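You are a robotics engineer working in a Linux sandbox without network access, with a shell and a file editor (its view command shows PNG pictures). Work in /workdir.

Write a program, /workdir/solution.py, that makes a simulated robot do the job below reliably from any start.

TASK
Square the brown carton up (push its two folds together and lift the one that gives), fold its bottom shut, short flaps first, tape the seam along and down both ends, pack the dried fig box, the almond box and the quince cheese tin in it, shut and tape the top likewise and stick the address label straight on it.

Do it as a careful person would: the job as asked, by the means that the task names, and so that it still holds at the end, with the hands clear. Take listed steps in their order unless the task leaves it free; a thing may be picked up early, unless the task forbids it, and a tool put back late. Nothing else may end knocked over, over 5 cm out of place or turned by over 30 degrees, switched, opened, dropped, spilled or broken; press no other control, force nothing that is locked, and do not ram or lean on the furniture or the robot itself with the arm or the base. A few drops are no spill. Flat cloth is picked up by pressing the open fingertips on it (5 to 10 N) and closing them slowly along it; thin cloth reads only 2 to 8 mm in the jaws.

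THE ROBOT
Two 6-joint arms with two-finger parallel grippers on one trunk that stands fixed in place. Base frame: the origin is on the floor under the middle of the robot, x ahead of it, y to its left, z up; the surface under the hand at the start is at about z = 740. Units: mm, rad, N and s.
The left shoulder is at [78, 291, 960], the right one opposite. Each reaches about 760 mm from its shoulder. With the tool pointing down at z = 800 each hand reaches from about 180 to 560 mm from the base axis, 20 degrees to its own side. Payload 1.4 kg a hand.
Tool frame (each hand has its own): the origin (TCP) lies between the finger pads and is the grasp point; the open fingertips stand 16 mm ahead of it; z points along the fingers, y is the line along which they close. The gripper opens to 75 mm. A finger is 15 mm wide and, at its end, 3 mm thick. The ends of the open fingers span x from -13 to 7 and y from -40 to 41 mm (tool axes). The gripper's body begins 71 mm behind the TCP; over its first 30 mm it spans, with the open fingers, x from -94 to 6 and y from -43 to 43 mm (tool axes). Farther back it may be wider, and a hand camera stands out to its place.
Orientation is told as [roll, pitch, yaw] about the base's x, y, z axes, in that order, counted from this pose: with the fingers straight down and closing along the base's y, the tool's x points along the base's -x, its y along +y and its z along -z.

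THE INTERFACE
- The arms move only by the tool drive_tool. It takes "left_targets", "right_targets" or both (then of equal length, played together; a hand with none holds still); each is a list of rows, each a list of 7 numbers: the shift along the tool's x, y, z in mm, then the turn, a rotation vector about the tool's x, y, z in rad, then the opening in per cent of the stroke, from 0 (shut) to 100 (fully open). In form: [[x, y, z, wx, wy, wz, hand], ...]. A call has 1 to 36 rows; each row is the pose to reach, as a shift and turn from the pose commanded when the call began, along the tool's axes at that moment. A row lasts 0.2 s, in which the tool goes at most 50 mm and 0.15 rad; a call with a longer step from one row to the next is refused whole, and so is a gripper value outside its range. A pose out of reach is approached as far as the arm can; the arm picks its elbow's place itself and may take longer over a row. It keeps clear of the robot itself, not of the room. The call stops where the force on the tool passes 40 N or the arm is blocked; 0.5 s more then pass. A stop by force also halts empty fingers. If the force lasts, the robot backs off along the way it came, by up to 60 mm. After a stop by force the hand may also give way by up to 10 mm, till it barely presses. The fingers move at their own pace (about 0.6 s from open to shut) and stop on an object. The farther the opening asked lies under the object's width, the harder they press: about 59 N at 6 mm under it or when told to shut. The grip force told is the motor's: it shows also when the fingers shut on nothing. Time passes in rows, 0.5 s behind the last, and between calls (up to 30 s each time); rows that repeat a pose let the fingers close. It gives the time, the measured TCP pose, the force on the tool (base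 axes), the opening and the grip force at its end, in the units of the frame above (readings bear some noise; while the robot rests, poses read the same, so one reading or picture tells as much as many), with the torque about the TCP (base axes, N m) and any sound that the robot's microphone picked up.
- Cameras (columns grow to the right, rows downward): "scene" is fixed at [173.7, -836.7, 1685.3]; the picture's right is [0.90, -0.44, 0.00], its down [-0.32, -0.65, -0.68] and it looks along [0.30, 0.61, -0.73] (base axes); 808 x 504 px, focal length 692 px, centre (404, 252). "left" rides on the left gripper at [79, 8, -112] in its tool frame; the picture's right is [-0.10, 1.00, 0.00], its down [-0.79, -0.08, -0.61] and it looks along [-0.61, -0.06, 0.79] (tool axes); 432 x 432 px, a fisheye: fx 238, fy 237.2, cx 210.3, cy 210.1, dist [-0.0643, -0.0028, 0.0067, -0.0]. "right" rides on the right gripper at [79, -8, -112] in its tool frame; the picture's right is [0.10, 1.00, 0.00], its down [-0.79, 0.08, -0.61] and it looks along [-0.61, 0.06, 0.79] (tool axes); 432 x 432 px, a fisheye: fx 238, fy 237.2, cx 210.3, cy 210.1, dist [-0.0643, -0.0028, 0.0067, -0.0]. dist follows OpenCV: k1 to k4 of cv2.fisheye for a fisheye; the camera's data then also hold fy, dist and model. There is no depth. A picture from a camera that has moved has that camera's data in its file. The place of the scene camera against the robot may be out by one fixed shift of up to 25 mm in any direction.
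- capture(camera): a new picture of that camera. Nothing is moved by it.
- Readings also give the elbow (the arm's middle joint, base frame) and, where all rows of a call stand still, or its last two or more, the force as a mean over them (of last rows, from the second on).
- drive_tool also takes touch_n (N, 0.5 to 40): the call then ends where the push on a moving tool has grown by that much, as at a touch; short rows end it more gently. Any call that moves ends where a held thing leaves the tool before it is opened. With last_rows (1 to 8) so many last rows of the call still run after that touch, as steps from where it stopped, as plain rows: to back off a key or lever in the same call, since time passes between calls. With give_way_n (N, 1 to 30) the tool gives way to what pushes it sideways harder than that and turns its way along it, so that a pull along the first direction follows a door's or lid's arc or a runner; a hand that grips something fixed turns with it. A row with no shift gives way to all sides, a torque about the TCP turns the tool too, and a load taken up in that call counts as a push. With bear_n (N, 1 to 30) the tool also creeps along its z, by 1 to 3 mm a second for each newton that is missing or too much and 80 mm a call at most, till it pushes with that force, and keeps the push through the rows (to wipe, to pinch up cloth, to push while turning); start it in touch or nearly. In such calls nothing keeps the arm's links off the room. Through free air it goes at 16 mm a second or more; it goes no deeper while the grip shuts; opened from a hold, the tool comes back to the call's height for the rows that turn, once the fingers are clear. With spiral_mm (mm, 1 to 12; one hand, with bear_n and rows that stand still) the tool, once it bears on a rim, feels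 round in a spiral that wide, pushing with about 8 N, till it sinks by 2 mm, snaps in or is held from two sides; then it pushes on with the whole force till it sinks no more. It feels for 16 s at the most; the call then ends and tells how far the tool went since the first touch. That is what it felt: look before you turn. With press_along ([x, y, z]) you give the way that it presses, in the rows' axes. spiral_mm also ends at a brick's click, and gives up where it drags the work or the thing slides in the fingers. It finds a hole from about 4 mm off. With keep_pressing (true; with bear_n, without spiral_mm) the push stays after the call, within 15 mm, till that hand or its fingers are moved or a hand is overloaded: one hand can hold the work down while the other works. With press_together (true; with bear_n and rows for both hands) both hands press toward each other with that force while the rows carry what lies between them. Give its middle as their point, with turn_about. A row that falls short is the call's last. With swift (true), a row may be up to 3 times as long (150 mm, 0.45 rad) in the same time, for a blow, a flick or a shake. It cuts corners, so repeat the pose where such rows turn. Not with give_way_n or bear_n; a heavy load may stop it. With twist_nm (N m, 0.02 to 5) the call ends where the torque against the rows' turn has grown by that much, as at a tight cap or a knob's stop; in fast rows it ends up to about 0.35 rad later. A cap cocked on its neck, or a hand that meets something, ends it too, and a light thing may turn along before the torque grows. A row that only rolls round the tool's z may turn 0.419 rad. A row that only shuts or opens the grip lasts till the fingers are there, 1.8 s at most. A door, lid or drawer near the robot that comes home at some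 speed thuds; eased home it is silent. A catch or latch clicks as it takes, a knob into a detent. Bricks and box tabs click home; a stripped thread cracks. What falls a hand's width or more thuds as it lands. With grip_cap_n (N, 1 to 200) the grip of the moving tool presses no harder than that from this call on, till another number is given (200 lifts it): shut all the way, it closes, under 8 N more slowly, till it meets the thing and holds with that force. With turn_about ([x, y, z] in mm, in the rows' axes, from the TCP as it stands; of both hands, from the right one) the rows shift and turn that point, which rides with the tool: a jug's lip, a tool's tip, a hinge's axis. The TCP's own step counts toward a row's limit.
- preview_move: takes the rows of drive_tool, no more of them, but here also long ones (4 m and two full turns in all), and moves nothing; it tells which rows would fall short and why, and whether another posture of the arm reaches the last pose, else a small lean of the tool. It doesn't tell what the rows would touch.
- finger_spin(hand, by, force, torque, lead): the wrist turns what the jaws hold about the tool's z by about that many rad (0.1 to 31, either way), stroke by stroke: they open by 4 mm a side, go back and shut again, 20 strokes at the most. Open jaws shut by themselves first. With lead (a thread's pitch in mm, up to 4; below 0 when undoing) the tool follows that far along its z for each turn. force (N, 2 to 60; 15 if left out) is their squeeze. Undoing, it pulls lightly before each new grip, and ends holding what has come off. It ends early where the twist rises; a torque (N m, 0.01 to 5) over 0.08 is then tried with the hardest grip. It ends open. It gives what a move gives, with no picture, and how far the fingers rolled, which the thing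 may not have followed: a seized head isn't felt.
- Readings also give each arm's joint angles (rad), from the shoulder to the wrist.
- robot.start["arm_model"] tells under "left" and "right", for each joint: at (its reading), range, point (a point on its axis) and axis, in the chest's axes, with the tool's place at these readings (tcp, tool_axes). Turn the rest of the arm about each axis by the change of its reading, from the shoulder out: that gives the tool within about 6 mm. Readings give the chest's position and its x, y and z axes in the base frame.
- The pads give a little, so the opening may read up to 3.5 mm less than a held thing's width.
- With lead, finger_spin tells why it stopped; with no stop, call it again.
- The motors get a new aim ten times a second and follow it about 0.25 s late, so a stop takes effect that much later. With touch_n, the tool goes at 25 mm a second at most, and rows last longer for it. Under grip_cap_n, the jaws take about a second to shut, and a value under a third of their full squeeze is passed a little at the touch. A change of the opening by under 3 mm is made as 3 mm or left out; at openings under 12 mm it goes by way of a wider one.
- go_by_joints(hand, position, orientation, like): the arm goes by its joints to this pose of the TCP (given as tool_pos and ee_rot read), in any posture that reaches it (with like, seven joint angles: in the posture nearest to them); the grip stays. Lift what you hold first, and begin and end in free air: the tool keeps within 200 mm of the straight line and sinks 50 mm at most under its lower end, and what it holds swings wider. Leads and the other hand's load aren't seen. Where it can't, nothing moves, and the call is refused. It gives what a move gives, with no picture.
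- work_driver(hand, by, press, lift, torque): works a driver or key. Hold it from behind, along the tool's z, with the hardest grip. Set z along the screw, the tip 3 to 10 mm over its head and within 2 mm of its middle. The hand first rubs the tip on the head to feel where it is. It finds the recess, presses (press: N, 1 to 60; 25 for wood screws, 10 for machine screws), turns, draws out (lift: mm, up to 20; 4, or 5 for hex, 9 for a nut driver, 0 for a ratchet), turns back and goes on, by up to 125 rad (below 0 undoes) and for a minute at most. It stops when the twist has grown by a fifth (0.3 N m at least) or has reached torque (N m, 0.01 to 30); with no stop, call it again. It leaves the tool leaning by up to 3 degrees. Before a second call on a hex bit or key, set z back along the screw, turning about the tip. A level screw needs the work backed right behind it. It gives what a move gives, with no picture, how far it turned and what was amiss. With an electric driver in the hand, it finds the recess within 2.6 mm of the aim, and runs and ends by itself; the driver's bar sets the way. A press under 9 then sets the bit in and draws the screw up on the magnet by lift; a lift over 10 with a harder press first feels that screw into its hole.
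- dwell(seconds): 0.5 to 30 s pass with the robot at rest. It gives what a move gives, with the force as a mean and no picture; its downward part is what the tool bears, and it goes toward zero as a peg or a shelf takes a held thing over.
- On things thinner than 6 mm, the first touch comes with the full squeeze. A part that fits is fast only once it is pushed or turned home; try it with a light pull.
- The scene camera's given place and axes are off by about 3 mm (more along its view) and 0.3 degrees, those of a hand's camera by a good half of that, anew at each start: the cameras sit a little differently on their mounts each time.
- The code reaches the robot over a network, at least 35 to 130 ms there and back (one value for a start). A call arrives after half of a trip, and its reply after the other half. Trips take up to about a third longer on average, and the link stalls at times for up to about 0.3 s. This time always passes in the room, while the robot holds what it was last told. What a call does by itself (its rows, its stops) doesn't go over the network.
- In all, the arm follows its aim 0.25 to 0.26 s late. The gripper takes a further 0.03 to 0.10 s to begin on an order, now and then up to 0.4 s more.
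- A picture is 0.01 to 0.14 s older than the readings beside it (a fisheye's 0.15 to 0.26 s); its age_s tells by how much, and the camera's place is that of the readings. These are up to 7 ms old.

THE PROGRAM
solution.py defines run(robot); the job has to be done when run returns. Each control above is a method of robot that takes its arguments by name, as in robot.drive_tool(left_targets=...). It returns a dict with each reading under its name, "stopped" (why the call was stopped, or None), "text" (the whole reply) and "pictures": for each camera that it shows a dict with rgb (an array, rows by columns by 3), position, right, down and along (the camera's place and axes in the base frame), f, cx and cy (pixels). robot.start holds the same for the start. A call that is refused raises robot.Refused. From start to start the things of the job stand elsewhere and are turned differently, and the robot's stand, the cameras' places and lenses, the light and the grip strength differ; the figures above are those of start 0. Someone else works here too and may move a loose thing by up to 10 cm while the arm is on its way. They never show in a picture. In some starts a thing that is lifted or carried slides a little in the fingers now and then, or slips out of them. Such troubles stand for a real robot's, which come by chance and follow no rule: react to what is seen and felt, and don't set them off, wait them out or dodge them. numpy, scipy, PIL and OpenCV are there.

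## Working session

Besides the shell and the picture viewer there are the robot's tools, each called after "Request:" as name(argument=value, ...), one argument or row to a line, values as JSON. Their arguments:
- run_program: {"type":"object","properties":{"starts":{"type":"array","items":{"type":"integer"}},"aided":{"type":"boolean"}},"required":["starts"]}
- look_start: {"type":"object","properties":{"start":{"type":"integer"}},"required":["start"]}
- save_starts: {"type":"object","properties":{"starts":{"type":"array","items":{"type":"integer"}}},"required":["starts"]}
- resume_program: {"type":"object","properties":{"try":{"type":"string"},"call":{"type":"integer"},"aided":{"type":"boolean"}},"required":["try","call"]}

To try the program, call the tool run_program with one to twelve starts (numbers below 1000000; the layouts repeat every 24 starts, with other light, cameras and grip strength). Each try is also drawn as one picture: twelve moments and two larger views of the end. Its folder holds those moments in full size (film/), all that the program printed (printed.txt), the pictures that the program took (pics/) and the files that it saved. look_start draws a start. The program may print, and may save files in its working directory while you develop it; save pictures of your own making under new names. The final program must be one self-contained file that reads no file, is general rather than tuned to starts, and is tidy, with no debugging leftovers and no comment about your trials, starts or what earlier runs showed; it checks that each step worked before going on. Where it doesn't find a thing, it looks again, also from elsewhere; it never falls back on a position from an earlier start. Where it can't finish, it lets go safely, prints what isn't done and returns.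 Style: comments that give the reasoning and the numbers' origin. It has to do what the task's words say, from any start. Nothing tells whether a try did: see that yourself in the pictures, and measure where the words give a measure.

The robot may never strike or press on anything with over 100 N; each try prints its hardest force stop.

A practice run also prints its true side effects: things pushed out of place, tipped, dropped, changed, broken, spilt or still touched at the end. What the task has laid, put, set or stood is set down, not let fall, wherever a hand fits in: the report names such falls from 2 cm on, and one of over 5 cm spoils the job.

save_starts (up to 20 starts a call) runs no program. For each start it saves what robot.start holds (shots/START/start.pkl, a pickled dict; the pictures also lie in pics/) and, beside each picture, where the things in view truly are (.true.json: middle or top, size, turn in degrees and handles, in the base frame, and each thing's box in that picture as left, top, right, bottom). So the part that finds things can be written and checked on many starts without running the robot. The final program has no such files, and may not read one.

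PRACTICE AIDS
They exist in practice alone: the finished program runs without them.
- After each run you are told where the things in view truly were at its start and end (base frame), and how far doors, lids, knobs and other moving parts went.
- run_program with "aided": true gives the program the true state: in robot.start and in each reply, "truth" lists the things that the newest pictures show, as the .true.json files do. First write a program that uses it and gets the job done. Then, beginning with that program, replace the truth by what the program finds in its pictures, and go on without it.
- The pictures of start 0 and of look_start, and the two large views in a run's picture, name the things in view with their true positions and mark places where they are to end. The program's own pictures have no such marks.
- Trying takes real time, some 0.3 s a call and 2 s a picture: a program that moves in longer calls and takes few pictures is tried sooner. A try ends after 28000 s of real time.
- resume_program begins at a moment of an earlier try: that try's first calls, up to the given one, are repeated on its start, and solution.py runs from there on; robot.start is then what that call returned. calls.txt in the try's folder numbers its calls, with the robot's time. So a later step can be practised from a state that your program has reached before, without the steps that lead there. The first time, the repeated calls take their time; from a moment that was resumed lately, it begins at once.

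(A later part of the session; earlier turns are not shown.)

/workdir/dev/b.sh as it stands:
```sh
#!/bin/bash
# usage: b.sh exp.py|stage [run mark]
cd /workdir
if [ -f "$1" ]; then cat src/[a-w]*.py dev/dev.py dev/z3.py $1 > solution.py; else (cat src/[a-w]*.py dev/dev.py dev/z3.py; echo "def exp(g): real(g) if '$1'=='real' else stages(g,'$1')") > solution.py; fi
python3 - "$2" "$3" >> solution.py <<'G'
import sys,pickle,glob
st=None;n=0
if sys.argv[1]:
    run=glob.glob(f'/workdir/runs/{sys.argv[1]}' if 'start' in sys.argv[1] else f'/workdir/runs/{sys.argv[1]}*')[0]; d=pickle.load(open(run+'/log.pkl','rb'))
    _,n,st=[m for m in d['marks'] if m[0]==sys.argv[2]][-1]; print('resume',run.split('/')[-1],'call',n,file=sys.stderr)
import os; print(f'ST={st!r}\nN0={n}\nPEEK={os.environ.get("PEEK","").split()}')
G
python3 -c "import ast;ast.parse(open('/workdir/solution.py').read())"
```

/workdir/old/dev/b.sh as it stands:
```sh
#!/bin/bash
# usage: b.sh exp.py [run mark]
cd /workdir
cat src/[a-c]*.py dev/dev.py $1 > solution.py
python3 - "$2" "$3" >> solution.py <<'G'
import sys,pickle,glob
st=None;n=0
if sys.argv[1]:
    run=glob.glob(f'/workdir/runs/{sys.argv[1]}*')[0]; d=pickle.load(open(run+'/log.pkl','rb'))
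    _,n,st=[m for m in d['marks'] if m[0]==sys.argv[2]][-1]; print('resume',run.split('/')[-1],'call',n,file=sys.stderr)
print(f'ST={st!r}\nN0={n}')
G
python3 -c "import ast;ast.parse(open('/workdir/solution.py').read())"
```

```bash
cd /workdir && cat src/i_tape.py
```

```text
# ---------------------------------------------------------------- the tape gun

# The gun's frame, measured in the pictures: origin in the roll's hub, x to its front, z up as it lies on its side.
ROLLER, ROLLER_RADIUS = vec(107, -63.5, 0), 12.5
HANDLE_Y, HANDLE_WIDTH = -27.5, 22.0
ROLL = joined(ring(55.1, 25, 90), ring(38.6, 25, 90))
GUN_BALLS = np.array([(28 * np.cos(a), 28 * np.sin(a), 0, 30) for a in np.arange(7) * 2 * np.pi / 7]
                     + [(x, HANDLE_Y, 0, 17) for x in (-70, -100, -125, -150, -175)]
                     + [(x, -52, z, 15) for x in (55, 80, 105) for z in (-14, 14)])


def gun_grip(along, lean, camera):
    """The hand's pose in that frame, across the handle; camera is 1 toward the gun's front and -1 toward its rear."""
    return vec(along, HANDLE_Y, -6), axes(vec(np.sin(lean), 0, -np.cos(lean)), camera * X)


# The wrist only rolls far enough for taping with its camera toward the gun's front, and only reaches a gun that
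# points away from the robot with the camera toward its rear. So the gun is parked crosswise and taken anew there.
WORK = gun_grip(-80, -12 * DEG, 1)


def carrying_grip(rig, *places):
    """The grip nearest to the gun's weight that reaches it at these places."""
    options = [((-95 - along) / 100 + lean / 150, gun_grip(along, lean * DEG, -1))
               for along, lean in product((-95, -110, -125), (0, 8, 16, 24, 32, 40))] + [(0.2, WORK)]
    plan = lambda grip: [way for place in places for way in down_to(place, grip)]
    return rig.choose('right', options, plan, rig.room(['gun']), 50, room=5, other=False)[1][0]


@persistent
def park_gun(rig):
    """Lays the gun at the table's right end."""
    put_back(rig, 'right')
    gun, others = rig.things['gun'], rig.room(['gun'])
    grip, options = carrying_grip(rig, gun), []
    for x, y, turn in product(range(360, 561, 25), range(-660, -449, 25), (70, 85, 100)):
        yaw = heading(vec(x, y, 0) - mount('right')) + turn * DEG
        place = gun.at(vec(x, y, KINDS['gun'].height) - Rz(yaw) @ vec(-90, HANDLE_Y, 0), yaw)
        points = outline([place])
        # It leaves the tin room beside the work zone; only its roll has to be on the table.
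        options.append((crowding(points, [WORK_ZONE], 130) + crowding(points, others, 30) + overhang(rig, place.p[None], 80), place))
    place, = rig.choose('right', options, lambda t: down_to(t, grip) + down_to(t, WORK), others, 50, room=5, other=False)[1]
    take(rig, 'right', 'gun', grip)
    put(rig, 'right', place)


@persistent
def return_gun(rig):
    put_back(rig, 'right')
    home = rig.homes['gun']
    take(rig, 'right', 'gun', carrying_grip(rig, rig.things['gun'], home))
    put(rig, 'right', home)
    find(rig, 'right', 'gun')


def fetch_gun(rig, grip):
    """Takes the gun for taping, and anew if it has slid in the hand."""
    arm = rig.arm['right']
    if has_slid(arm, grip):
        put_back(rig, 'right')
    if not arm.holding:
        if rig.choose('right', [(0,)], lambda: down_to(rig.things['gun'], grip), rig.room(['gun']), 50, 5, False)[0] < 0.3:
            park_gun(rig)
        take(rig, 'right', 'gun', grip)


END, TAIL = LONG / 2 + BOARD, 55      # from the middle to the outside of an end wall; the roller's way down it


def roller_at(c, grip, place, tilt, push=NOTHING, turn=NOTHING):
    """The roller's middle at this place (along, across, above) from the lid's middle; tilt leans the handle ahead."""
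    middle, S = seam(c)
    front = -Z * np.cos(tilt) - S[0] * np.sin(tilt)
    G = rot(turn) @ np.column_stack([front, np.cross(S[1], front), S[1]])
    return to(middle + place @ S + G @ (grip[0] - ROLLER), G @ grip[1], None, push @ S)


def hold_beside(rig, path):
    """The shut left hand presses on the near long flap, out of the way of the right arm along this path."""
    middle, (along, across, _) = seam(rig.carton)

    def way(at, back, aside, roll, height=0.0, down=0.0):
        return tip_at(middle + along * at + across * 58 + Z * height, rot(vec(aside, back, 0)) @ Rz(roll) @ DOWN,
                      TIP_END, 0, -down * Z)

    # The tips grip on the lid at leans of up to 32 degrees.
    options = [(np.hypot(back, aside) / 300 + abs(at) / 1000, at, back * DEG, aside * DEG, roll * DEG)
               for at, back, aside, roll in product((-30, -10, 5, 20, 40), range(-28, 1, 7), range(-30, -5, 6), (-150, *range(-45, 61, 15)))
               if np.hypot(back, aside) < 33]
    rig.arm['left'].spot = TIP_END
    how = rig.choose('left', options, lambda *o: [way(*o, 25), way(*o, -2, 12)], [], 0, room=22, other=path)[1]
    rig.come('left', way(*how, 25))
    rig.move('left', way(*how, 0), speed=6)
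    rig.move('left', way(*how, -2, 12), hold=1)


def lift_left(rig):
    """The left hand lets go of the lid and waits high up, above the right arm's way."""
    rig.move('left', to(push=NOTHING), to(rig.arm['left'].aim[0] + 35 * Z), speed=10)
    rig.travel('left', HIGH)


class Roller:
    """Drives the gun's roller over the carton, and corrects the soft arm in the directions in which it is free."""

    def __init__(self, rig):
        self.rig, self.arm = rig, rig.arm['right']
        self.shift, self.turn, self.last = np.zeros(3), np.zeros(3), None

    def ways(self, *stages, wall=False):
        """A stage is (along, above, tilt, push along, push up). Tape only sticks while the roller lies within 5
        degrees of flat on the card, so on the walls it follows the carton's skew."""
        turn = self.turn + Z * (self.rig.carton.skew - SQUARE) * wall
        return [roller_at(self.rig.carton, self.arm.grip, vec(t, 0, z) + self.shift, tilt, vec(ahead, 0, up), turn)
                for t, z, tilt, ahead, up in stages]

    def roll(self, free, *stages, speed=5):
        """Returns where the roller got to."""
        rig, wall, self.last = self.rig, not free[0], stages[-1]
        rig.move('right', *self.ways(*stages, wall=wall), speed=speed, turn=0.06, hold=1)
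        rig.check_grip('right', 'gun')
        middle, S = seam(rig.carton)
        place = S @ (rig.point('right', self.arm.spot) - middle)
        self.shift = np.clip(self.shift - 0.8 * (place - vec(stages[-1][0], 0, stages[-1][1])) * free, -12, 12)
        self.turn = np.clip(0.3 * self.turn - 0.7 * (rotvec(rig.at('right')[1] @ self.arm.aim[1].T)), -0.08, 0.08)
        return place


def left_wall(tilt):
    """The stages that bound the roller's way over the left edge and down the wall."""
    r = ROLLER_RADIUS
    return [(END - 14, r, tilt, 1, -5), (END + r + 5, 0, tilt, 0, 0), (END + r - 8, -TAIL, tilt, -4.5, 0),
            (END + r + 18, -TAIL, tilt, 0, 0)]


def lay_tape(rig, roller):
    """Rolls the tape up the right wall, along the seam and down the left wall."""
    r, roll, on_wall, on_lid, on_edge = ROLLER_RADIUS, roller.roll, (0, 1, 1), (1, 1, 0), (0, 1, 0)
    roll(on_wall, (-END - r - 12, -TAIL, 0, 0, 0), speed=10)
    roll(on_wall, (-END - r - 4, -TAIL, 0, 0, 0))
    # The tape takes hold from 3.5 N on. Under a push the readings put the roller 4 mm and 1 mm a newton too far.
    pressed = (-END - r + 9, -TAIL, 0, 5.5, 0)
    roll(on_wall, (-END - r + 2, -TAIL, 0, 0, 0), pressed, pressed, (-END - r + 9, -30, 0, 5.5, 0.7))
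    roll(on_wall, (-END - r + 8, -12, 0, 4.5, 0.7))
    # It creeps over the edge with little push, or it would jump ahead by 12 mm for each newton.
    corner = roll(on_wall, (-END - r + 6, -4, 0, 2, 0.7))[0]
    for k in range(8):
        place = roll(on_edge, (corner + 4 * k, min(3 + 4 * k, r + 2), 0, 1.8, 0.3))
        if place[0] > corner + r + 3:
            break
    roller.shift[2] = 0
    roll(on_lid, (place[0] + 3, r, 0, 1.3, -2.5))
    for t in (35, 55, 80):
        roll(on_lid, (t - END, r, 0, 1, -6))
    lift_left(rig)            # 55 mm of tape hold the flaps
    # The more the gun is tilted at the left wall, the lower the right arm passes under the left, and the nearer the stand.
    steep, = rig.choose('right', [((85 - tilt) / 40, tilt * DEG) for tilt in range(70, 86, 3)],
                        lambda tilt: roller.ways(*left_wall(tilt), wall=True), list(rig.things.values()), HANDLE_WIDTH, 9, False)[1]
    for t, share, down in ((0, 0.2, 6), (35, 0.45, 6), (65, 0.7, 5.5), (END - 14, 1, 5)):
        roll(on_lid, (t, r, share * steep, 1, -down))
    hold_beside(rig, roller.ways(*left_wall(steep), wall=True))
    height = roll(on_lid, (END - 8, r, steep, 1, -2))[2]
    for k in range(8):
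        if roll(on_edge, (END - 2 + 5 * k, height - min(2 * k, 8), steep, 1, -1.5))[2] < height - 12:
            break
    for z, push in ((-8, 0.5), (-22, 1.5), (-30, 4), (-TAIL, 4.5)):
        roll(on_wall, (END + r - 3 - push, z, steep, -push, -0.3))


def tear_off(rig, roller):
    """Takes the gun off, wherever it has got to, so that the tape runs over the blade. 100 mm of free tape tear there."""
    rig.check_grip('right', 'gun')
    t, z, tilt = roller.last[:3]
    if t > END:
        roller.roll(NOTHING, (END + ROLLER_RADIUS + 12, z, tilt, 0, 0))
        stages = [(END + ROLLER_RADIUS + out, max(up, z + 10), 35 * DEG) for out, up in ((15, -TAIL), (50, -10), (60, 40), (60, 70))]
    else:
        stages = [(t - 25, z + 30, tilt), (max(t - 80, -END - 55), z + 80, tilt / 2)]
    if t > 0:
        lift_left(rig)
    for stage in stages:
        roller.roll(NOTHING, (*stage, 0, 0), speed=12)


def taping_grip(rig):
    """The grip that leaves the arm most room on the roller's way, and its share of the margins.

    At the left wall the arm is nearly straight, and each degree that the gun is turned takes 8 mm of its reach.
    A hand that leans toward the gun's front gains reach there, and loses it at the right wall.
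    """
    r, arm = ROLLER_RADIUS, rig.arm['right']
    stages = [(-END - r - 40, -TAIL, 0, 0, 0), (-END - r + 9, -TAIL, 0, 5.5, 0), *left_wall(78 * DEG)[1:]]

    def plan(grip):
        carry(rig, 'right', 'gun', grip)
        return [roller_at(rig.carton, grip, vec(t, 0, z), tilt, vec(ahead, 0, up), Z * turn)
                for t, z, tilt, ahead, up in stages for turn in (0, rig.carton.skew - SQUARE - 2 * DEG)]

    options = [(abs(lean + 8) / 50, gun_grip(-80, lean * DEG, 1)) for lean in range(-14, 7, 2)]
    rig.arm['right'] = copy(arm)          # a stand-in that takes each grip in turn
    best = rig.choose('right', options, plan, list(rig.things.values()), HANDLE_WIDTH, room=10, other=False)
    rig.arm['right'] = arm
    return best


@persistent
def tape(rig, place):
    if taping_grip(rig)[0] < 0.6:
        put_back(rig, 'right')
        (shift_open if rig.carton.flaps[UP, 'far'] < 70 * DEG else slide)(rig, place, 10)
    grip, = taping_grip(rig)[1]
    fetch_gun(rig, grip)
    rig.travel('right', *Roller(rig).ways((-END - ROLLER_RADIUS - 45, -TAIL, 0, 0, 0)))
    hold_shut(rig)
    rig.come('right', *Roller(rig).ways((-END - ROLLER_RADIUS - 30, -TAIL, 0, 0, 0)))
    measure_grip(rig, 'right')
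    if has_slid(rig.arm['right'], grip):
        raise Retry('the gun slides in the hand')
    roller = Roller(rig)
    try:
        lay_tape(rig, roller)
    finally:
        tear_off(rig, roller)


@persistent
def lay_down(rig):
    """The gun is levelled beside the carton before it goes down: the direct way would swing it out to the table's edge."""
    arm, gun = rig.arm['right'], rig.things['gun']
    if arm.holding:
        rig.travel('right', on_thing(gun.at(vec(400, -400, gun.p[2]), gun.yaw), arm.grip, 190))
        put(rig, 'right', gun)


@persistent
def taped(rig):
    """Whether tape lies on both flaps all along the seam and 35 mm down each end.

    Its log(red / blue) exceeds that of the card beside it by 0.5 to 2, but from one side glare may wash it out.
    """
    if UP not in look(rig, 'right').taped:
        return False
    spots = [(t, 0) for t in range(-90, 91, 10)] + [(end * END, -z) for end in (-1, 1) for z in range(15, 36, 5)]
    covered = np.zeros((2, len(spots)), bool)
    for hand, end in (('right', -1), ('left', 1), ('left', 0)):
        if not covered.all():
            middle, S = seam(rig.carton)
            rig.rest(OTHER[hand])
            picture = view(rig, hand, middle + S[0] * end * 80, vec(end, 1 - abs(end), 0.9) @ S, 260)
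            middle, S = seam(refit(picture, rig.carton).carton)
            points = middle + np.array(spots) @ S[::2]
            orange = cv2.GaussianBlur(picture.redness + picture.yellowness, (0, 0), 1.2)
            at = lambda off: orange[picture.pixels(picture.project(points + off * S[1]))]
            facing = np.array([z == 0 or t * end > 0 for t, z in spots]) & picture.shows(points)
            covered |= [facing & (at(off) > (at(52) + at(-52)) / 2 + 0.25) for off in (-8, 8)]
    return covered.all()


def fold_flaps(rig, place):
    for wall in ('right', 'left'):
        fold_short(rig, wall, place)
    for wall in ('far', 'near'):
        fold_long(rig, wall, place)


def seal(rig, place):
    """Tapes the seam, with a second strip over the first where that has not held all the way."""
    for _ in range(4):
        tape(rig, place)
        lay_down(rig)
        if taped(rig):
            return
    raise GiveUp('the tape does not stick')
```

```bash
cd /workdir && cat src/j_turn.py src/l_label.py
```

```text
# ---------------------------------------------------------------- turning the carton over

def tumble(rig):
    """Tips the carton a quarter turn away from the robot, pinched between the fingertips on its short walls.

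    The pinched spot lies on the line from the lower far edge through the centre of gravity, so that the carton hangs
    by it with this edge down. The edge slides while the carton is raised and lowered, and sticks while it goes over
    the top; the hands roll along with it.
    """
    force, rise, fall = 5.5, -10 * DEG, 26 * DEG

    def pinched():
        """The spot, and its distance and angle from that edge. The shut flaps put the weight 11 mm off the middle."""
        c = rig.carton
        forward, corners = level(c.yaw), np.vstack([box.corners() for box in c.boxes()])
        edge = c.p + forward * ((corners - c.p) @ forward).max() + Z * (TABLE - c.p[2])
        arm = 1.42 * (c.place(0, 0, -11) - edge)
        return edge + arm, norm(arm), np.arctan2(arm @ forward, arm[2])

    def state(y, turned):
        """The middle between the fingertips and the carton's yaw when it has turned this far."""
        (centre, radius, first), start = pinched(), rig.carton.yaw
        share = min(turned / (rise - first), 1)
        swing = radius * (np.sin(np.clip(first + turned, rise, fall)) - np.sin(rise))
        p = centre + (vec(400, y, 0) - centre) * share + X * swing
        return vec(p[0], p[1], TABLE + radius * np.cos(first + turned)), start * (1 - share)

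    def tumbled(y, turned):
        c, (p, yaw) = rig.carton, state(y, turned)
        turn = Rz(yaw) @ Ry(turned) @ Rz(-c.yaw)
        return c.but(p=p + turn @ (c.p - pinched()[0]), R=turn @ c.R)

    def way(hand, how, turned, off=0.0, push=0.0, bear=0.0):
        y, lean, roll = how
        p, turn = state(y, turned)
        out = level(turn + np.pi / 2) * SIDE[hand]
        # The tips only grip on an upright face while the fingers point less than 17 degrees downward.
        R = axes(level(turn) * np.sin(lean) - out * np.cos(lean) - Z * 0.17, -Z) @ Rz(SIDE[hand] * (roll - turned))
        return tip_at(p + out * (END + 2 + off), R, TIP_END, 0, Z * bear - out * push)

    def best(hand, y):
        rig.arm[hand].spot = TIP_END
        options = [(lean / 200 + abs(roll - 45) / 400, (y, lean * DEG, roll * DEG))
                   for lean, roll in product(range(0, 46, 5), range(0, 91, 15))]
        plan = lambda o: [way(hand, o, a, 0, force) for a in angles[::2]] + [way(hand, o, a, 30) for a in angles[::12]]
        return rig.choose(hand, options, plan, list(rig.things.values()), 0, room=15, other=False)

    # It goes over the top straight ahead of the robot, or as much to the right as keeps it and the left hand off the feeder.
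    angles = np.linspace(0, SQUARE, 13)
    swept = lambda y: outline([box for angle in angles[4:] for box in tumbled(y, angle).boxes()])
    y = max((-15, -40, -65, -90), key=lambda y: min(best(hand, y)[0] for hand in HANDS) + y / 500
            - crowding(swept(y), rig.things.values(), 20))
    how = {hand: best(hand, y)[1][0] for hand in HANDS}
    both = lambda angles, *a: {h: [way(h, how[h], angle, *a) for angle in angles] for h in HANDS}
    for hand in HANDS:
        rig.come(hand, way(hand, how[hand], 0, 30))
    confirm(rig, 'right')
    rig.go(**both([0], 8), speed=10)
    rig.go(**both([0], -2), speed=3)
    rig.go(**both([0], -3, force), hold=1)
    for part, bear in zip(np.split(angles[1:], 4), (1.0, 0.3, 0.0, 0.5)):
        rig.go(**both(part, -3, force, bear), speed=9, turn=0.07, hold=1)
    rig.go(**both([SQUARE], -3, force, -0.5), hold=1)
    rig.go(**both([SQUARE], 0))
    rig.go(**both([SQUARE], 30), speed=8, hold=1)
    rig.carton = tumbled(y, SQUARE)
    look(rig, 'right')


@persistent
def turn_over(rig):
    """Stands the carton on its taped end."""
    for _ in range(4):
        if rig.carton.R[2, 2] > -0.7:
            tumble(rig)
    c = rig.carton
    if c.R[2, 2] > -0.7:
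        raise GiveUp('the carton does not turn over')
    rig.carton = standing(c.p[:2], c.yaw, True).but(skew=np.pi - c.skew)


# ---------------------------------------------------------------- the label

LABEL_PINCH = vec(-40, 0, 0)      # in its frame: 17 mm into the 23 mm that stand out over the feeder
LAYING_DIP = 14 * DEG             # with its own droop, the label's far end then comes down first


def on_label(pose, dip, swing, camera, back=0.0, above=0.0, gap=None):
    """The fingers lie over and under the label's near end; pose is its middle and the way to its far end."""
    z = Rz(pose[1] + swing) @ vec(np.cos(dip), 0, -np.sin(dip))
    return tip_at(pose[0] + Rz(pose[1]) @ LABEL_PINCH - level(pose[1] + swing) * back + Z * above,
                  axes(z, camera * np.cross(Z, z)), TIP, gap)


def label_place(c):
    """On the far flap, as the leaflet shows, with its long side along the seam and 8 mm from the edge."""
    middle, (along, across, _) = seam(c)
    return middle - across * 31, heading(-along)


def laying(pose, height, swing, camera):
    """The hand comes down in an arc about the label's far end, 97 mm ahead, which touches from a height of 45 mm on."""
    return on_label(pose, LAYING_DIP, swing, camera, np.sqrt(97 ** 2 - min(height, 45) ** 2) - 97, height)


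def dab(c, at, height, gap=None, down=0.0):
    """The right fingertips on the label, this far along it, leaning away from the left hand."""
    along = seam(c)[1][0]
    return tip_at(label_place(c)[0] + along * at + Z * height, axes(-Z + 0.45 * along, along), TIP, gap, -down * Z)


def label_in(picture, p, R, spread):
    """The label's middle and heading in a picture, if it lies about so."""
    fits = [fit_thing(picture, 'label', p + R @ vec(a, b, 0), R, spread, 6) for a, b in product((0, -12, 12), repeat=2)]
    fit = max(fits, key=lambda fit: fit.score)
    return (fit.pose[0], heading(fit.pose[1][:, 0])) if fit.matched > 20 and fit.share > 0.6 else None


def peel_label(rig):
    """Takes the label by its free end and peels it off the feeder, upward and back."""
    arm = rig.arm['left']
    rig.rest('right')
    aim_camera(rig, 'left', rig.things['label'].p, vec(-0.4, 0, 1), 200)
    label = find(rig, 'left', 'label')
    pose, place = (label.p, label.yaw), label_place(rig.carton)
    options = [(abs(dip - 15) / 100 + abs(swing) / 100, dip * DEG, swing * DEG, camera)
               for dip, swing, camera in product(range(5, 41, 5), range(-30, 31, 10), (1, -1))]
    plan = lambda dip, *o: [on_label(pose, dip, *o, 45), on_label(pose, dip, *o), on_label(pose, dip, *o, 30, 50),
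                            laying(place, 80, *o), laying(place, 25, *o)]
    arm.spot = TIP
    how = rig.choose('left', options, plan, rig.room(['label']), 30)[1]
    rig.come('left', on_label(pose, *how, 45, 0, 30))
    rig.move('left', on_label(pose, *how), speed=8, hold=1)
    rig.move('left', to(gap=0), hold=4)
    arm.holding, arm.grip, arm.width = 'peeled label', how[1:], LABEL[2]
    arm.held = np.array([(0, 0, z, 40) for z in (40, 85)])
    rig.move('left', on_label(pose, *how, 5, 20), speed=5, hold=1)
    rig.move('left', on_label(pose, *how, 30, 50), on_label(pose, *how, 50, 100), speed=8, hold=1)


@persistent
def lay_label(rig):
    """The left hand lays the label down, and lets go once the right has pressed its far half on."""
    arm = rig.arm['left']
    if not arm.holding:
        peel_label(rig)
    how = arm.grip
    rig.come('left', laying(label_place(rig.carton), 80, *how))
    # Seen by the same camera as the carton, the label shows how far to the side and how askew the hand has it.
    aim_camera(rig, 'right', label_place(rig.carton)[0] + Z * 40, Z - 0.7 * seam(rig.carton)[1][0], 240)
    c = confirm(rig, 'right')
    (middle, yaw), across, pointing = label_place(c), seam(c)[1][1], heading(rig.at('left')[1][:, 2]) - how[0]
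    hanging = Rz(pointing) @ Ry(LAYING_DIP + 10 * DEG)
    expected = rig.point('left') - hanging @ LABEL_PINCH
    seen = label_in(snap(rig, 'right', True), expected, hanging, (6, 6, 6, 0.1, 0.1, 0.1))
    if not seen:
        arm.empty()
        raise Retry('the label is not in the hand')
    pose = middle - across * ((seen[0] - expected) @ across), yaw - wrap(seen[1] - pointing)
    rig.move('left', *[laying(pose, height, *how) for height in (65, 50, 38, 26, 14)], speed=6, hold=1)
    arm.held = None
    rig.arm['right'].spot = TIP
    rig.come('right', dab(c, -35, 30, 45))
    rig.move('right', dab(c, -35, 0), dab(c, -35, -2, down=8), speed=6, hold=1)
    arm.empty()
    rig.move('left', to(gap=10), hold=3)
    rig.move('left', on_label(pose, LAYING_DIP, *how, 25, 17), on_label(pose, LAYING_DIP, *how, 45, 50), speed=6, hold=1)
    rig.move('right', dab(c, -35, 0), dab(c, -35, 30), speed=10)


@persistent
def press_label(rig):
    """Presses the label on from its far end to its near end, and checks that it lies straight."""
    c = rig.carton
    rig.rest('left')
    rig.arm['right'].spot = TIP
    rig.come('right', dab(c, -50, 30, 45))
    for at in (-50, -15, 5, 25, 48):
        rig.move('right', dab(c, at, 12), dab(c, at, 0), dab(c, at, -2, down=8), speed=6, hold=1)
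        rig.move('right', dab(c, at, 0), dab(c, at, 12), speed=6)
    rig.shift('right', 30 * Z)
    picture = view(rig, 'right', label_place(c)[0], vec(-0.3, -0.6, 1), 240)
    middle, yaw = label_place(refit(picture, c).carton)
    seen = label_in(picture, middle, Rz(yaw), (8, 8, 1.5, 0.01, 0.01, 0.1))
    if not seen or abs(wrap(seen[1] - yaw)) > 5 * DEG:
        raise GiveUp('the label lies askew' if seen else 'the label is not on the carton')


def stick_label(rig):
    lay_label(rig)
    press_label(rig)
```

```bash
cd /workdir && export OMP_NUM_THREADS=1 && dev/b.sh done && (python3 dev/fake.py -q 2 13 > /tmp/f1.txt 2>&1 & python3 dev/fake.py -q 1 4 > /tmp/f2.txt 2>&1; wait); cat /tmp/f1.txt /tmp/f2.txt | cut -c1-160 | tail -50; dev/b.sh real
```

```text
tumble  t=681 #263
   choose r 0.92 ((-40 25d 45d))
== mark over call 280 t=714 cpu 58
pack fig ([425  20] -14d) t=714 #280
  shift_open ([425  20] -14d) 20 t=714 #280
  set_aside fig .. t=742 #292
  take left fig ([ 9  0 18] R) t=742 #292
== mark fig call 309 t=780 cpu 61
pack almond ([425  20] -14d) t=780 #309
  shift_open ([425  20] -14d) 20 t=780 #309
  set_aside almond .. t=780 #309
  take left almond ([-26   0  17] R) t=780 #309
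== mark almond call 325 t=816 cpu 61
pack tin ([ 461 -110] 4d) t=816 #325
  shift_open ([ 461 -110] 4d) 20 t=816 #325
  set_aside tin .. t=843 #337
  take right tin ([-4  0 22] R) t=843 #337
== mark packed call 354 t=879 cpu 63
shift_open ([ 461 -110] 4d) 15 t=879 #354
crease right right t=879 #354
overbend right right t=923 #373
shift_open ([ 461 -110] 4d) 15 t=976 #387
crease left left t=976 #387
overbend left left t=1020 #407
shift_open ([ 461 -110] 4d) 8 t=1071 #420
bend_long far t=1071 #420
   choose r -333.33 (-1 60d 70 85d)
shift_open ([ 461 -110] 4d) 30 t=1128 #437
crease right near t=1128 #437
== mark tfold call 457 t=1170 cpu 71
tape ([ 461 -110] 4d) t=1170 #457
  take right gun ([-80 -28  -6] R) t=1170 #457
  hold_shut  t=1194 #466
  lay_tape . t=1206 #473
    hold_beside (([440 162 929] R . [ 0  1 -5]) ([438 194 916] R . [0 0 0]) ([439 181 861] R . [ 0 -4  0]) ([437 207 861] R . [0 0 0])) t=1252 #489
       choose l 0.88 (20 -14d -24d -15d)
  tear_off . t=1282 #506
put right gun@[ 418 -586]35 t=1309 #515
<lambda>  t=1318 #521
== mark ttape call 521 t=1318 cpu 75
lay_label  t=1318 #521
   choose l 0.69 (25d 0d -1)
   choose r 0.92 (0d 0d -180d 1)
press_label  t=1384 #547
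== mark label call 563 t=1416 cpu 77
return_gun  t=1416 #563
  take right gun ([-95 -28  -6] R) t=1416 #563
  put right gun@[ 518 -371]-4 t=1428 #569
== mark done call 575 t=1437 cpu 77
sim 1440 cpu 38
```

```bash
cd /workdir && grep -E "mark done|Traceback|Error|RETRY|Stopped" /tmp/f1.txt /tmp/f2.txt; tail -3 solution.py | cut -c1-100
```

```text
/tmp/f1.txt:== mark done call 596 t=1479 cpu 41
/tmp/f1.txt:== mark done call 581 t=1438 cpu 80
/tmp/f2.txt:== mark done call 573 t=1420 cpu 39
/tmp/f2.txt:== mark done call 575 t=1437 cpu 77
ST=None
N0=0
PEEK=[]
```

Request:
run_program(
  starts=[48,49,50,52,53,55,56,57,61,62,63,64],
  aided=true,
)

```text
start 48: the program ran to its end; ended at 2341 s after 1010 calls; force stops 0; side effects: none; picture: runs/085_start48/film.png
truly, at the start (base frame, mm): dried fig box middle [366.0, 179.0, 758.0], turned -112.0 degrees; brown carton inside top [440.0, -5.0, 818.0], turned -90.0 degrees; almond box middle [435.0, 340.0, 757.0], turned -50.0 degrees; quince cheese tin middle [385.0, -335.0, 762.0], turned -90.0 degrees; address label middle [595.0, 250.0, 815.0], turned -90.0 degrees; red tape gun middle [514.0, -416.0, 769.0], turned 10.0 degrees; brown carton left bottom flap middle [400.0, 25.0, 748.0], turned to 0.0 degrees (shut 90.0, open 0.0); brown carton front bottom flap middle [396.0, -5.0, 742.0], turned to 0.0 degrees (shut 90.0, open 0.0); brown carton left wall middle [490.0, 25.0, 748.0], turned to 2.0 degrees (shut 90.0, open 0.0); label feeder middle [621.0, 250.0, 777.0], turned -90.0 degrees; brown carton right bottom flap middle [400.0, -185.0, 744.0], turned to -0.0 degrees (shut 90.0, open 0.0); brown carton back bottom flap middle [396.0, -155.0, 751.0], turned to 0.0 degrees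 (shut 90.0, open 0.0); brown carton left top flap middle [580.0, 25.0, 748.0], turned to 0.0 degrees (shut 90.0, open 0.0); brown carton right wall middle [490.0, -185.0, 744.0], turned to 2.0 degrees (shut 90.0, open 0.0); brown carton back wall middle [490.0, -155.0, 751.0], turned to 178.0 degrees (shut 90.0, open 0.0); brown carton front top flap middle [584.0, -5.0, 742.0], turned to 0.0 degrees (shut 90.0, open 0.0)
truly, at the end (base frame, mm): brown carton middle [531.0, -98.0, 797.0], turned -86.0 degrees; address label middle [486.0, -102.0, 855.0], turned -177.0 degrees; brown carton right top flap middle [457.0, -175.0, 848.0], turned to 92.3 degrees (shut 90.0, open 0.0); brown carton right wall middle [461.0, -213.0, 797.0], turned to 87.4 degrees (shut 90.0, open 0.0); brown carton back top flap middle [416.0, -112.0, 853.0], turned to 90.1 degrees (shut 90.0, open 0.0); brown carton back wall middle [378.0, -114.0, 797.0], turned to 92.6 degrees (shut 90.0, open 0.0); brown carton front top flap middle [493.0, -100.0, 853.0], turned to 90.1 degrees (shut 90.0, open 0.0); red tape gun middle [514.0, -414.0, 769.0], turned 10.0 degrees; label feeder middle [621.0, 250.0, 777.0], turned -90.0 degrees
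truly, parts that move: brown carton left bottom flap turns from 90 (shut) to 0 (open) degrees: 0 at the start, -0.8 to 158 on the way, 89.7 at the end; brown carton front bottom flap turns from 90 (shut) to 0 (open) degrees: 0 at the start, -1.3 to 90.5 on the way, 90 at the end; brown carton left wall turns from 90 (shut) to 0 (open) degrees: 2 at the start, 2 to 135 on the way, 87.4 at the end; brown carton right bottom flap turns from 90 (shut) to 0 (open) degrees: -0 at the start, -0 to 153.4 on the way, 89.7 at the end; brown carton back bottom flap turns from 90 (shut) to 0 (open) degrees: 0 at the start, -14.7 to 90.4 on the way, 90 at the end; brown carton left top flap turns from 90 (shut) to 0 (open) degrees: 0 at the start, -1.5 to 154.6 on the way, 93.7 at the end; brown carton right wall turns from 90 (shut) to 0 (open) degrees: 2 at the start, 2 to 88.7 on the way, 87.4 at the end; brown carton back wall turns from 90 (shut) to 0 (open) degrees: 178 at the start, 45 to 178 on the way, 92.6 at the end

start 49: the program ran to its end; ended at 1859 s after 815 calls; force stops 0; side effects: none; picture: runs/085_start49/film.png
truly, at the start (base frame, mm): brown carton middle [390.0, -7.0, 742.0], turned -80.0 degrees; dried fig box middle [284.0, 257.0, 758.0], turned 46.0 degrees; brown carton inside top [341.0, -16.0, 818.0], turned -80.0 degrees; almond box middle [436.0, 194.0, 757.0], turned 87.0 degrees; quince cheese tin middle [252.0, -309.0, 762.0], turned -74.0 degrees; address label middle [530.0, 266.0, 815.0], turned -76.0 degrees; brown carton back bottom flap middle [324.0, -171.0, 751.0], turned to 0.0 degrees (shut 90.0, open 0.0); brown carton front bottom flap middle [297.0, -23.0, 742.0], turned to 0.0 degrees (shut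 90.0, open 0.0); brown carton back wall middle [416.0, -154.0, 751.0], turned to 178.0 degrees (shut 90.0, open 0.0); brown carton right bottom flap middle [333.0, -200.0, 744.0], turned to -0.0 degrees (shut 90.0, open 0.0); brown carton left bottom flap middle [296.0, 7.0, 748.0], turned to 0.0 degrees (shut 90.0, open 0.0); brown carton right wall middle [421.0, -184.0, 744.0], turned to 2.0 degrees (shut 90.0, open 0.0); brown carton left wall middle [385.0, 23.0, 748.0], turned to 2.0 degrees (shut 90.0, open 0.0); label feeder middle [555.0, 273.0, 777.0], turned -76.0 degrees; brown carton back top flap middle [508.0, -138.0, 751.0], turned to 0.0 degrees (shut 90.0, open 0.0); brown carton front top flap middle [482.0, 10.0, 742.0], turned to 0.0 degrees (shut 90.0, open 0.0)
truly, at the end (base frame, mm): brown carton middle [553.0, -103.0, 797.0], turned -86.0 degrees; address label middle [508.0, -107.0, 855.0], turned -176.0 degrees; brown carton right top flap middle [480.0, -180.0, 848.0], turned to 92.4 degrees (shut 90.0, open 0.0); red tape gun middle [451.0, -346.0, 769.0], turned 22.0 degrees; brown carton right wall middle [484.0, -217.0, 797.0], turned to 88.4 degrees (shut 90.0, open 0.0); brown carton back top flap middle [438.0, -116.0, 853.0], turned to 90.2 degrees (shut 90.0, open 0.0); brown carton back wall middle [400.0, -119.0, 797.0], turned to 91.6 degrees (shut 90.0, open 0.0); label feeder middle [555.0, 273.0, 777.0], turned -76.0 degrees; brown carton front top flap middle [515.0, -106.0, 853.0], turned to 90.2 degrees (shut 90.0, open 0.0); brown carton left top flap middle [472.0, -42.0, 848.0], turned to 92.2 degrees (shut 90.0, open 0.0); brown carton left wall middle [468.0, -4.0, 797.0], turned to 88.4 degrees (shut 90.0,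 open 0.0)
truly, parts that move: brown carton back bottom flap turns from 90 (shut) to 0 (open) degrees: 0 at the start, -20.4 to 90.5 on the way, 90 at the end; brown carton front bottom flap turns from 90 (shut) to 0 (open) degrees: 0 at the start, -9.7 to 90.4 on the way, 90 at the end; brown carton back wall turns from 90 (shut) to 0 (open) degrees: 178 at the start, 45 to 178 on the way, 91.6 at the end; brown carton right bottom flap turns from 90 (shut) to 0 (open) degrees: -0 at the start, -0 to 155.2 on the way, 89.7 at the end; brown carton left bottom flap turns from 90 (shut) to 0 (open) degrees: 0 at the start, -0.5 to 152.3 on the way, 89.7 at the end; brown carton right wall turns from 90 (shut) to 0 (open) degrees: 2 at the start, 2 to 135 on the way, 88.4 at the end; brown carton left wall turns from 90 (shut) to 0 (open) degrees: 2 at the start, 2 to 135 on the way, 88.4 at the end; brown carton back top flap turns from 90 (shut) to 0 (open) degrees: 0 at the start, 0 to 90.4 on the way, 90.2 at the end

start 50: the program ran to its end; ended at 1447 s after 623 calls; force stops 0; side effects: none; picture: runs/085_start50/film.png
truly, at the start (base frame, mm): brown carton middle [409.0, -38.0, 742.0], turned -28.0 degrees; dried fig box middle [366.0, 202.0, 758.0], turned -120.0 degrees; brown carton inside top [386.0, -81.0, 818.0], turned -28.0 degrees; almond box middle [463.0, 255.0, 757.0], turned 82.0 degrees; quince cheese tin middle [413.0, -243.0, 762.0], turned -103.0 degrees; address label middle [550.0, 263.0, 815.0], turned -94.0 degrees; brown carton left bottom flap middle [340.0, -102.0, 748.0], turned to 0.0 degrees (shut 90.0, open 0.0); brown carton front bottom flap middle [365.0, -120.0, 742.0], turned to 0.0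 degrees (shut 90.0, open 0.0); brown carton back bottom flap middle [496.0, -192.0, 751.0], turned to 0.0 degrees (shut 90.0, open 0.0); brown carton left wall middle [383.0, -23.0, 748.0], turned to 2.0 degrees (shut 90.0, open 0.0); brown carton right bottom flap middle [525.0, -203.0, 744.0], turned to -0.0 degrees (shut 90.0, open 0.0); brown carton back wall middle [541.0, -109.0, 751.0], turned to 178.0 degrees (shut 90.0, open 0.0); brown carton left top flap middle [426.0, 56.0, 748.0], turned to 0.0 degrees (shut 90.0, open 0.0); brown carton front top flap middle [454.0, 45.0, 742.0], turned to 0.0 degrees (shut 90.0, open 0.0); red tape gun middle [482.0, -405.0, 769.0], turned 10.0 degrees; brown carton back top flap middle [586.0, -27.0, 751.0], turned to 0.0 degrees (shut 90.0, open 0.0)
truly, at the end (base frame, mm): brown carton middle [365.0, -101.0, 871.0], turned -98.0 degrees; dried fig box middle [327.0, 237.0, 758.0], turned -12.0 degrees; brown carton inside top [441.0, -112.0, 921.0], turned -98.0 degrees; almond box middle [326.0, 361.0, 757.0], turned -167.0 degrees; quince cheese tin middle [333.0, -412.0, 762.0], turned -24.0 degrees; address label middle [550.0, 263.0, 815.0], turned -94.0 degrees; brown carton right wall middle [426.0, -221.0, 871.0], turned to 87.4 degrees (shut 90.0, open 0.0); brown carton right bottom flap middle [433.0, -183.0, 921.0], turned to 94.1 degrees (shut 90.0, open 0.0); brown carton front bottom flap middle [403.0, -106.0, 927.0], turned to 90.3 degrees (shut 90.0, open 0.0); brown carton right top flap middle [426.0, -221.0, 782.0], turned to 0.0 degrees (shut 90.0, open 0.0); brown carton back bottom flap middle [478.0, -123.0, 927.0], turned to 89.8 degrees (shut 90.0, open 0.0); red tape gun middle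 [483.0, -409.0, 769.0], turned 15.0 degrees; brown carton front top flap middle [366.0, -101.0, 778.0], turned to 1.8 degrees (shut 90.0, open 0.0); brown carton back wall middle [516.0, -129.0, 871.0], turned to 92.6 degrees (shut 90.0, open 0.0); brown carton left bottom flap middle [448.0, -47.0, 920.0], turned to 94.3 degrees (shut 90.0, open 0.0); label feeder middle [576.0, 262.0, 777.0], turned -94.0 degrees
truly, parts that move: brown carton left bottom flap turns from 90 (shut) to 0 (open) degrees: 0 at the start, -0.2 to 155.9 on the way, 94.3 at the end; brown carton front bottom flap turns from 90 (shut) to 0 (open) degrees: 0 at the start, -1.6 to 90.4 on the way, 90.3 at the end; brown carton back bottom flap turns from 90 (shut) to 0 (open) degrees: 0 at the start, -14.4 to 90.4 on the way, 89.8 at the end; brown carton left wall turns from 90 (shut) to 0 (open) degrees: 2 at the start, 2 to 135 on the way, 87.4 at the end; brown carton right bottom flap turns from 90 (shut) to 0 (open) degrees: -0 at the start, -0 to 155.4 on the way, 94.1 at the end; brown carton back wall turns from 90 (shut) to 0 (open) degrees: 178 at the start, 45 to 178 on the way, 92.6 at the end; brown carton left top flap turns from 90 (shut) to 0 (open) degrees: 0 at the start, 0 to 0 on the way, 0 at the end; brown carton front top flap turns from 90 (shut) to 0 (open) degrees: 0 at the start, -2 to 1.9 on the way, 1.8 at the end

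start 52: the program ran to its end; ended at 1966 s after 865 calls; force stops 0; side effects: none; picture: runs/085_start52/film.png
truly, at the start (base frame, mm): dried fig box middle [434.0, 231.0, 758.0], turned 115.0 degrees; brown carton inside top [345.0, 7.0, 818.0], turned -105.0 degrees; almond box middle [365.0, 349.0, 757.0], turned 23.0 degrees; quince cheese tin middle [297.0, -309.0, 762.0], turned -113.0 degrees; address label middle [571.0, 267.0, 815.0], turned -70.0 degrees; brown carton back bottom flap middle [264.0, -127.0, 751.0], turned to 0.0 degrees (shut 90.0, open 0.0); brown carton back wall middle [355.0, -151.0, 751.0], turned to 178.0 degrees (shut 90.0, open 0.0); brown carton front bottom flap middle [302.0, 18.0, 742.0], turned to 0.0 degrees (shut 90.0, open 0.0); brown carton left bottom flap middle [314.0, 46.0, 748.0], turned to 0.0 degrees (shut 90.0, open 0.0); brown carton left wall middle [401.0, 23.0, 748.0], turned to 2.0 degrees (shut 90.0, open 0.0); brown carton back top flap middle [446.0, -175.0, 751.0], turned to 0.0 degrees (shut 90.0, open 0.0); brown carton front top flap middle [484.0, -30.0, 742.0], turned to 0.0 degrees (shut 90.0, open 0.0); label feeder middle [596.0, 276.0, 777.0], turned -70.0 degrees; brown carton left top flap middle [488.0, 1.0, 748.0], turned to 0.0 degrees (shut 90.0, open 0.0); red tape gun middle [505.0, -376.0, 769.0], turned -4.0 degrees
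truly, at the end (base frame, mm): brown carton middle [549.0, -97.0, 797.0], turned -85.0 degrees; address label middle [504.0, -99.0, 855.0], turned -176.0 degrees; brown carton right top flap middle [477.0, -175.0, 848.0], turned to 92.3 degrees (shut 90.0, open 0.0); brown carton right wall middle [482.0, -212.0, 797.0], turned to 87.9 degrees (shut 90.0, open 0.0); brown carton back top flap middle [434.0, -112.0, 853.0], turned to 90.2 degrees (shut 90.0, open 0.0); brown carton back wall middle [396.0, -115.0, 797.0], turned to 92.1 degrees (shut 90.0, open 0.0); red tape gun middle [519.0, -380.0, 769.0], turned -1.0 degrees; brown carton front top flap middle [511.0, -100.0, 853.0], turned to 90.2 degrees (shut 90.0, open 0.0); brown carton left top flap middle [468.0, -37.0, 849.0], turned to 90.5 degrees (shut 90.0, open 0.0); label feeder middle [596.0, 276.0, 777.0], turned -70.0 degrees; brown carton left wall middle [463.0, 0.0, 797.0], turned to 87.9 degrees (shut 90.0, open 0.0)
truly, parts that move: brown carton back bottom flap turns from 90 (shut) to 0 (open) degrees: 0 at the start, -18.3 to 90.4 on the way, 90 at the end; brown carton back wall turns from 90 (shut) to 0 (open) degrees: 178 at the start, 45 to 178 on the way, 92.1 at the end; brown carton front bottom flap turns from 90 (shut) to 0 (open) degrees: 0 at the start, -1.4 to 90.4 on the way, 90 at the end; brown carton left bottom flap turns from 90 (shut) to 0 (open) degrees: 0 at the start, -0.1 to 150.9 on the way, 89.7 at the end; brown carton left wall turns from 90 (shut) to 0 (open) degrees: 2 at the start, 2 to 135 on the way, 87.9 at the end; brown carton back top flap turns from 90 (shut) to 0 (open) degrees: 0 at the start, -0.1 to 90.4 on the way, 90.2 at the end; brown carton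 front top flap turns from 90 (shut) to 0 (open) degrees: 0 at the start, -2.1 to 90.4 on the way, 90.2 at the end; brown carton left top flap turns from 90 (shut) to 0 (open) degrees: 0 at the start, -0.1 to 149.1 on the way, 90.5 at the end

start 53: the program ran to its end; ended at 1833 s after 799 calls; force stops 0; side effects: none; picture: runs/085_start53/film.png
truly, at the start (base frame, mm): brown carton middle [494.0, -60.0, 742.0], turned -59.0 degrees; dried fig box middle [426.0, 212.0, 758.0], turned -62.0 degrees; brown carton inside top [451.0, -86.0, 818.0], turned -59.0 degrees; almond box middle [483.0, 339.0, 757.0], turned 179.0 degrees; quince cheese tin middle [409.0, -233.0, 762.0], turned -91.0 degrees; address label middle [651.0, 281.0, 815.0], turned -85.0 degrees; brown carton left bottom flap middle [401.0, -81.0, 748.0], turned to 0.0 degrees (shut 90.0, open 0.0); brown carton front bottom flap middle [413.0, -109.0, 742.0], turned to 0.0 degrees (shut 90.0, open 0.0); brown carton left wall middle [478.0, -34.0, 748.0], turned to 2.0 degrees (shut 90.0, open 0.0); brown carton back bottom flap middle [492.0, -237.0, 751.0], turned to 0.0 degrees (shut 90.0, open 0.0); brown carton left top flap middle [555.0, 13.0, 748.0], turned to 0.0 degrees (shut 90.0, open 0.0); brown carton right bottom flap middle [511.0, -260.0, 744.0], turned to -0.0 degrees (shut 90.0, open 0.0); brown carton front top flap middle [574.0, -11.0, 742.0], turned to 0.0 degrees (shut 90.0, open 0.0); brown carton back wall middle [572.0, -188.0, 751.0], turned to 178.0 degrees (shut 90.0, open 0.0)
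truly, at the end (base frame, mm): brown carton middle [529.0, -100.0, 797.0], turned -86.0 degrees; address label middle [483.0, -100.0, 855.0], turned -177.0 degrees; brown carton right top flap middle [456.0, -176.0, 849.0], turned to 90.7 degrees (shut 90.0, open 0.0); brown carton right wall middle [460.0, -214.0, 797.0], turned to 88.3 degrees (shut 90.0, open 0.0); brown carton back top flap middle [414.0, -112.0, 853.0], turned to 90.1 degrees (shut 90.0, open 0.0); brown carton back wall middle [376.0, -114.0, 797.0], turned to 91.7 degrees (shut 90.0, open 0.0); brown carton front top flap middle [491.0, -102.0, 853.0], turned to 90.2 degrees (shut 90.0, open 0.0); brown carton left top flap middle [449.0, -38.0, 847.0], turned to 92.8 degrees (shut 90.0, open 0.0); brown carton left wall middle [446.0, 0.0, 797.0], turned to 88.3 degrees (shut 90.0, open 0.0); label feeder middle [677.0, 283.0, 777.0], turned -85.0 degrees; red tape gun middle [645.0, -371.0, 769.0], turned -13.0 degrees
truly, parts that move: brown carton left bottom flap turns from 90 (shut) to 0 (open) degrees: 0 at the start, 0 to 154 on the way, 89.7 at the end; brown carton front bottom flap turns from 90 (shut) to 0 (open) degrees: 0 at the start, -1.4 to 90.4 on the way, 90 at the end; brown carton left wall turns from 90 (shut) to 0 (open) degrees: 2 at the start, 2 to 134.2 on the way, 88.3 at the end; brown carton back bottom flap turns from 90 (shut) to 0 (open) degrees: 0 at the start, -16.1 to 90.5 on the way, 90 at the end; brown carton left top flap turns from 90 (shut) to 0 (open) degrees: 0 at the start, 0 to 153.1 on the way, 92.8 at the end; brown carton right bottom flap turns from 90 (shut) to 0 (open) degrees: -0 at the start, -0.1 to 156.1 on the way, 89.7 at the end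; brown carton front top flap turns from 90 (shut) to 0 (open) degrees: 0 at the start, -2.1 to 90.4 on the way, 90.2 at the end; brown carton back wall turns from 90 (shut) to 0 (open) degrees: 178 at the start, 45.8 to 178 on the way, 91.7 at the end

start 55: the program ran to its end; ended at 1701 s after 749 calls; force stops 0; side effects: none; picture: runs/085_start55/film.png
truly, at the start (base frame, mm): brown carton middle [426.0, 24.0, 742.0], turned -96.0 degrees; dried fig box middle [354.0, 251.0, 758.0], turned -103.0 degrees; brown carton inside top [377.0, 29.0, 818.0], turned -96.0 degrees; almond box middle [325.0, 393.0, 757.0], turned -41.0 degrees; quince cheese tin middle [342.0, -250.0, 762.0], turned -82.0 degrees; address label middle [542.0, 302.0, 815.0], turned -115.0 degrees; brown carton back bottom flap middle [317.0, -116.0, 751.0], turned to 0.0 degrees (shut 90.0, open 0.0); brown carton right bottom flap middle [318.0, -146.0, 744.0], turned to -0.0 degrees (shut 90.0, open 0.0); brown carton back wall middle [411.0, -126.0, 751.0], turned to 178.0 degrees (shut 90.0, open 0.0); brown carton right wall middle [407.0, -156.0, 744.0], turned to 2.0 degrees (shut 90.0, open 0.0); brown carton front bottom flap middle [333.0, 33.0, 742.0], turned to 0.0 degrees (shut 90.0, open 0.0); brown carton left bottom flap middle [340.0, 63.0, 748.0], turned to 0.0 degrees (shut 90.0, open 0.0); brown carton left wall middle [429.0, 54.0, 748.0], turned to 2.0 degrees (shut 90.0, open 0.0); label feeder middle [565.0, 291.0, 777.0], turned -115.0 degrees; brown carton back top flap middle [504.0, -135.0, 751.0], turned to 0.0 degrees (shut 90.0, open 0.0); brown carton right top flap middle [497.0, -165.0, 744.0], turned to -0.0 degrees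 (shut 90.0, open 0.0)
truly, at the end (base frame, mm): brown carton middle [541.0, -106.0, 797.0], turned -86.0 degrees; address label middle [498.0, -107.0, 855.0], turned -177.0 degrees; brown carton right top flap middle [467.0, -183.0, 849.0], turned to 90.9 degrees (shut 90.0, open 0.0); brown carton right wall middle [471.0, -221.0, 797.0], turned to 87.4 degrees (shut 90.0, open 0.0); brown carton back top flap middle [426.0, -120.0, 853.0], turned to 90.1 degrees (shut 90.0, open 0.0); brown carton back wall middle [388.0, -122.0, 797.0], turned to 92.6 degrees (shut 90.0, open 0.0); brown carton front top flap middle [503.0, -108.0, 853.0], turned to 90.2 degrees (shut 90.0, open 0.0); label feeder middle [565.0, 291.0, 777.0], turned -115.0 degrees; brown carton left top flap middle [461.0, -45.0, 846.0], turned to 94.3 degrees (shut 90.0, open 0.0); red tape gun middle [569.0, -370.0, 769.0], turned 5.0 degrees; brown carton left wall middle [457.0, -7.0, 797.0], turned to 87.4 degrees (shut 90.0, open 0.0)
truly, parts that move: brown carton back bottom flap turns from 90 (shut) to 0 (open) degrees: 0 at the start, -19.5 to 90.4 on the way, 90 at the end; brown carton right bottom flap turns from 90 (shut) to 0 (open) degrees: -0 at the start, -0 to 154.4 on the way, 89.7 at the end; brown carton back wall turns from 90 (shut) to 0 (open) degrees: 178 at the start, 45.4 to 178 on the way, 92.6 at the end; brown carton right wall turns from 90 (shut) to 0 (open) degrees: 2 at the start, 2 to 134.6 on the way, 87.4 at the end; brown carton front bottom flap turns from 90 (shut) to 0 (open) degrees: 0 at the start, -1.3 to 90.4 on the way, 90 at the end; brown carton left bottom flap turns from 90 (shut) to 0 (open) degrees: 0 at the start, -0.5 to 152.7 on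 the way, 89.7 at the end; brown carton left wall turns from 90 (shut) to 0 (open) degrees: 2 at the start, 2 to 134.6 on the way, 87.4 at the end; brown carton back top flap turns from 90 (shut) to 0 (open) degrees: 0 at the start, -0.5 to 90.3 on the way, 90.1 at the end

start 56: the program ran to its end; ended at 1916 s after 838 calls; force stops 0; side effects: none; picture: runs/085_start56/film.png
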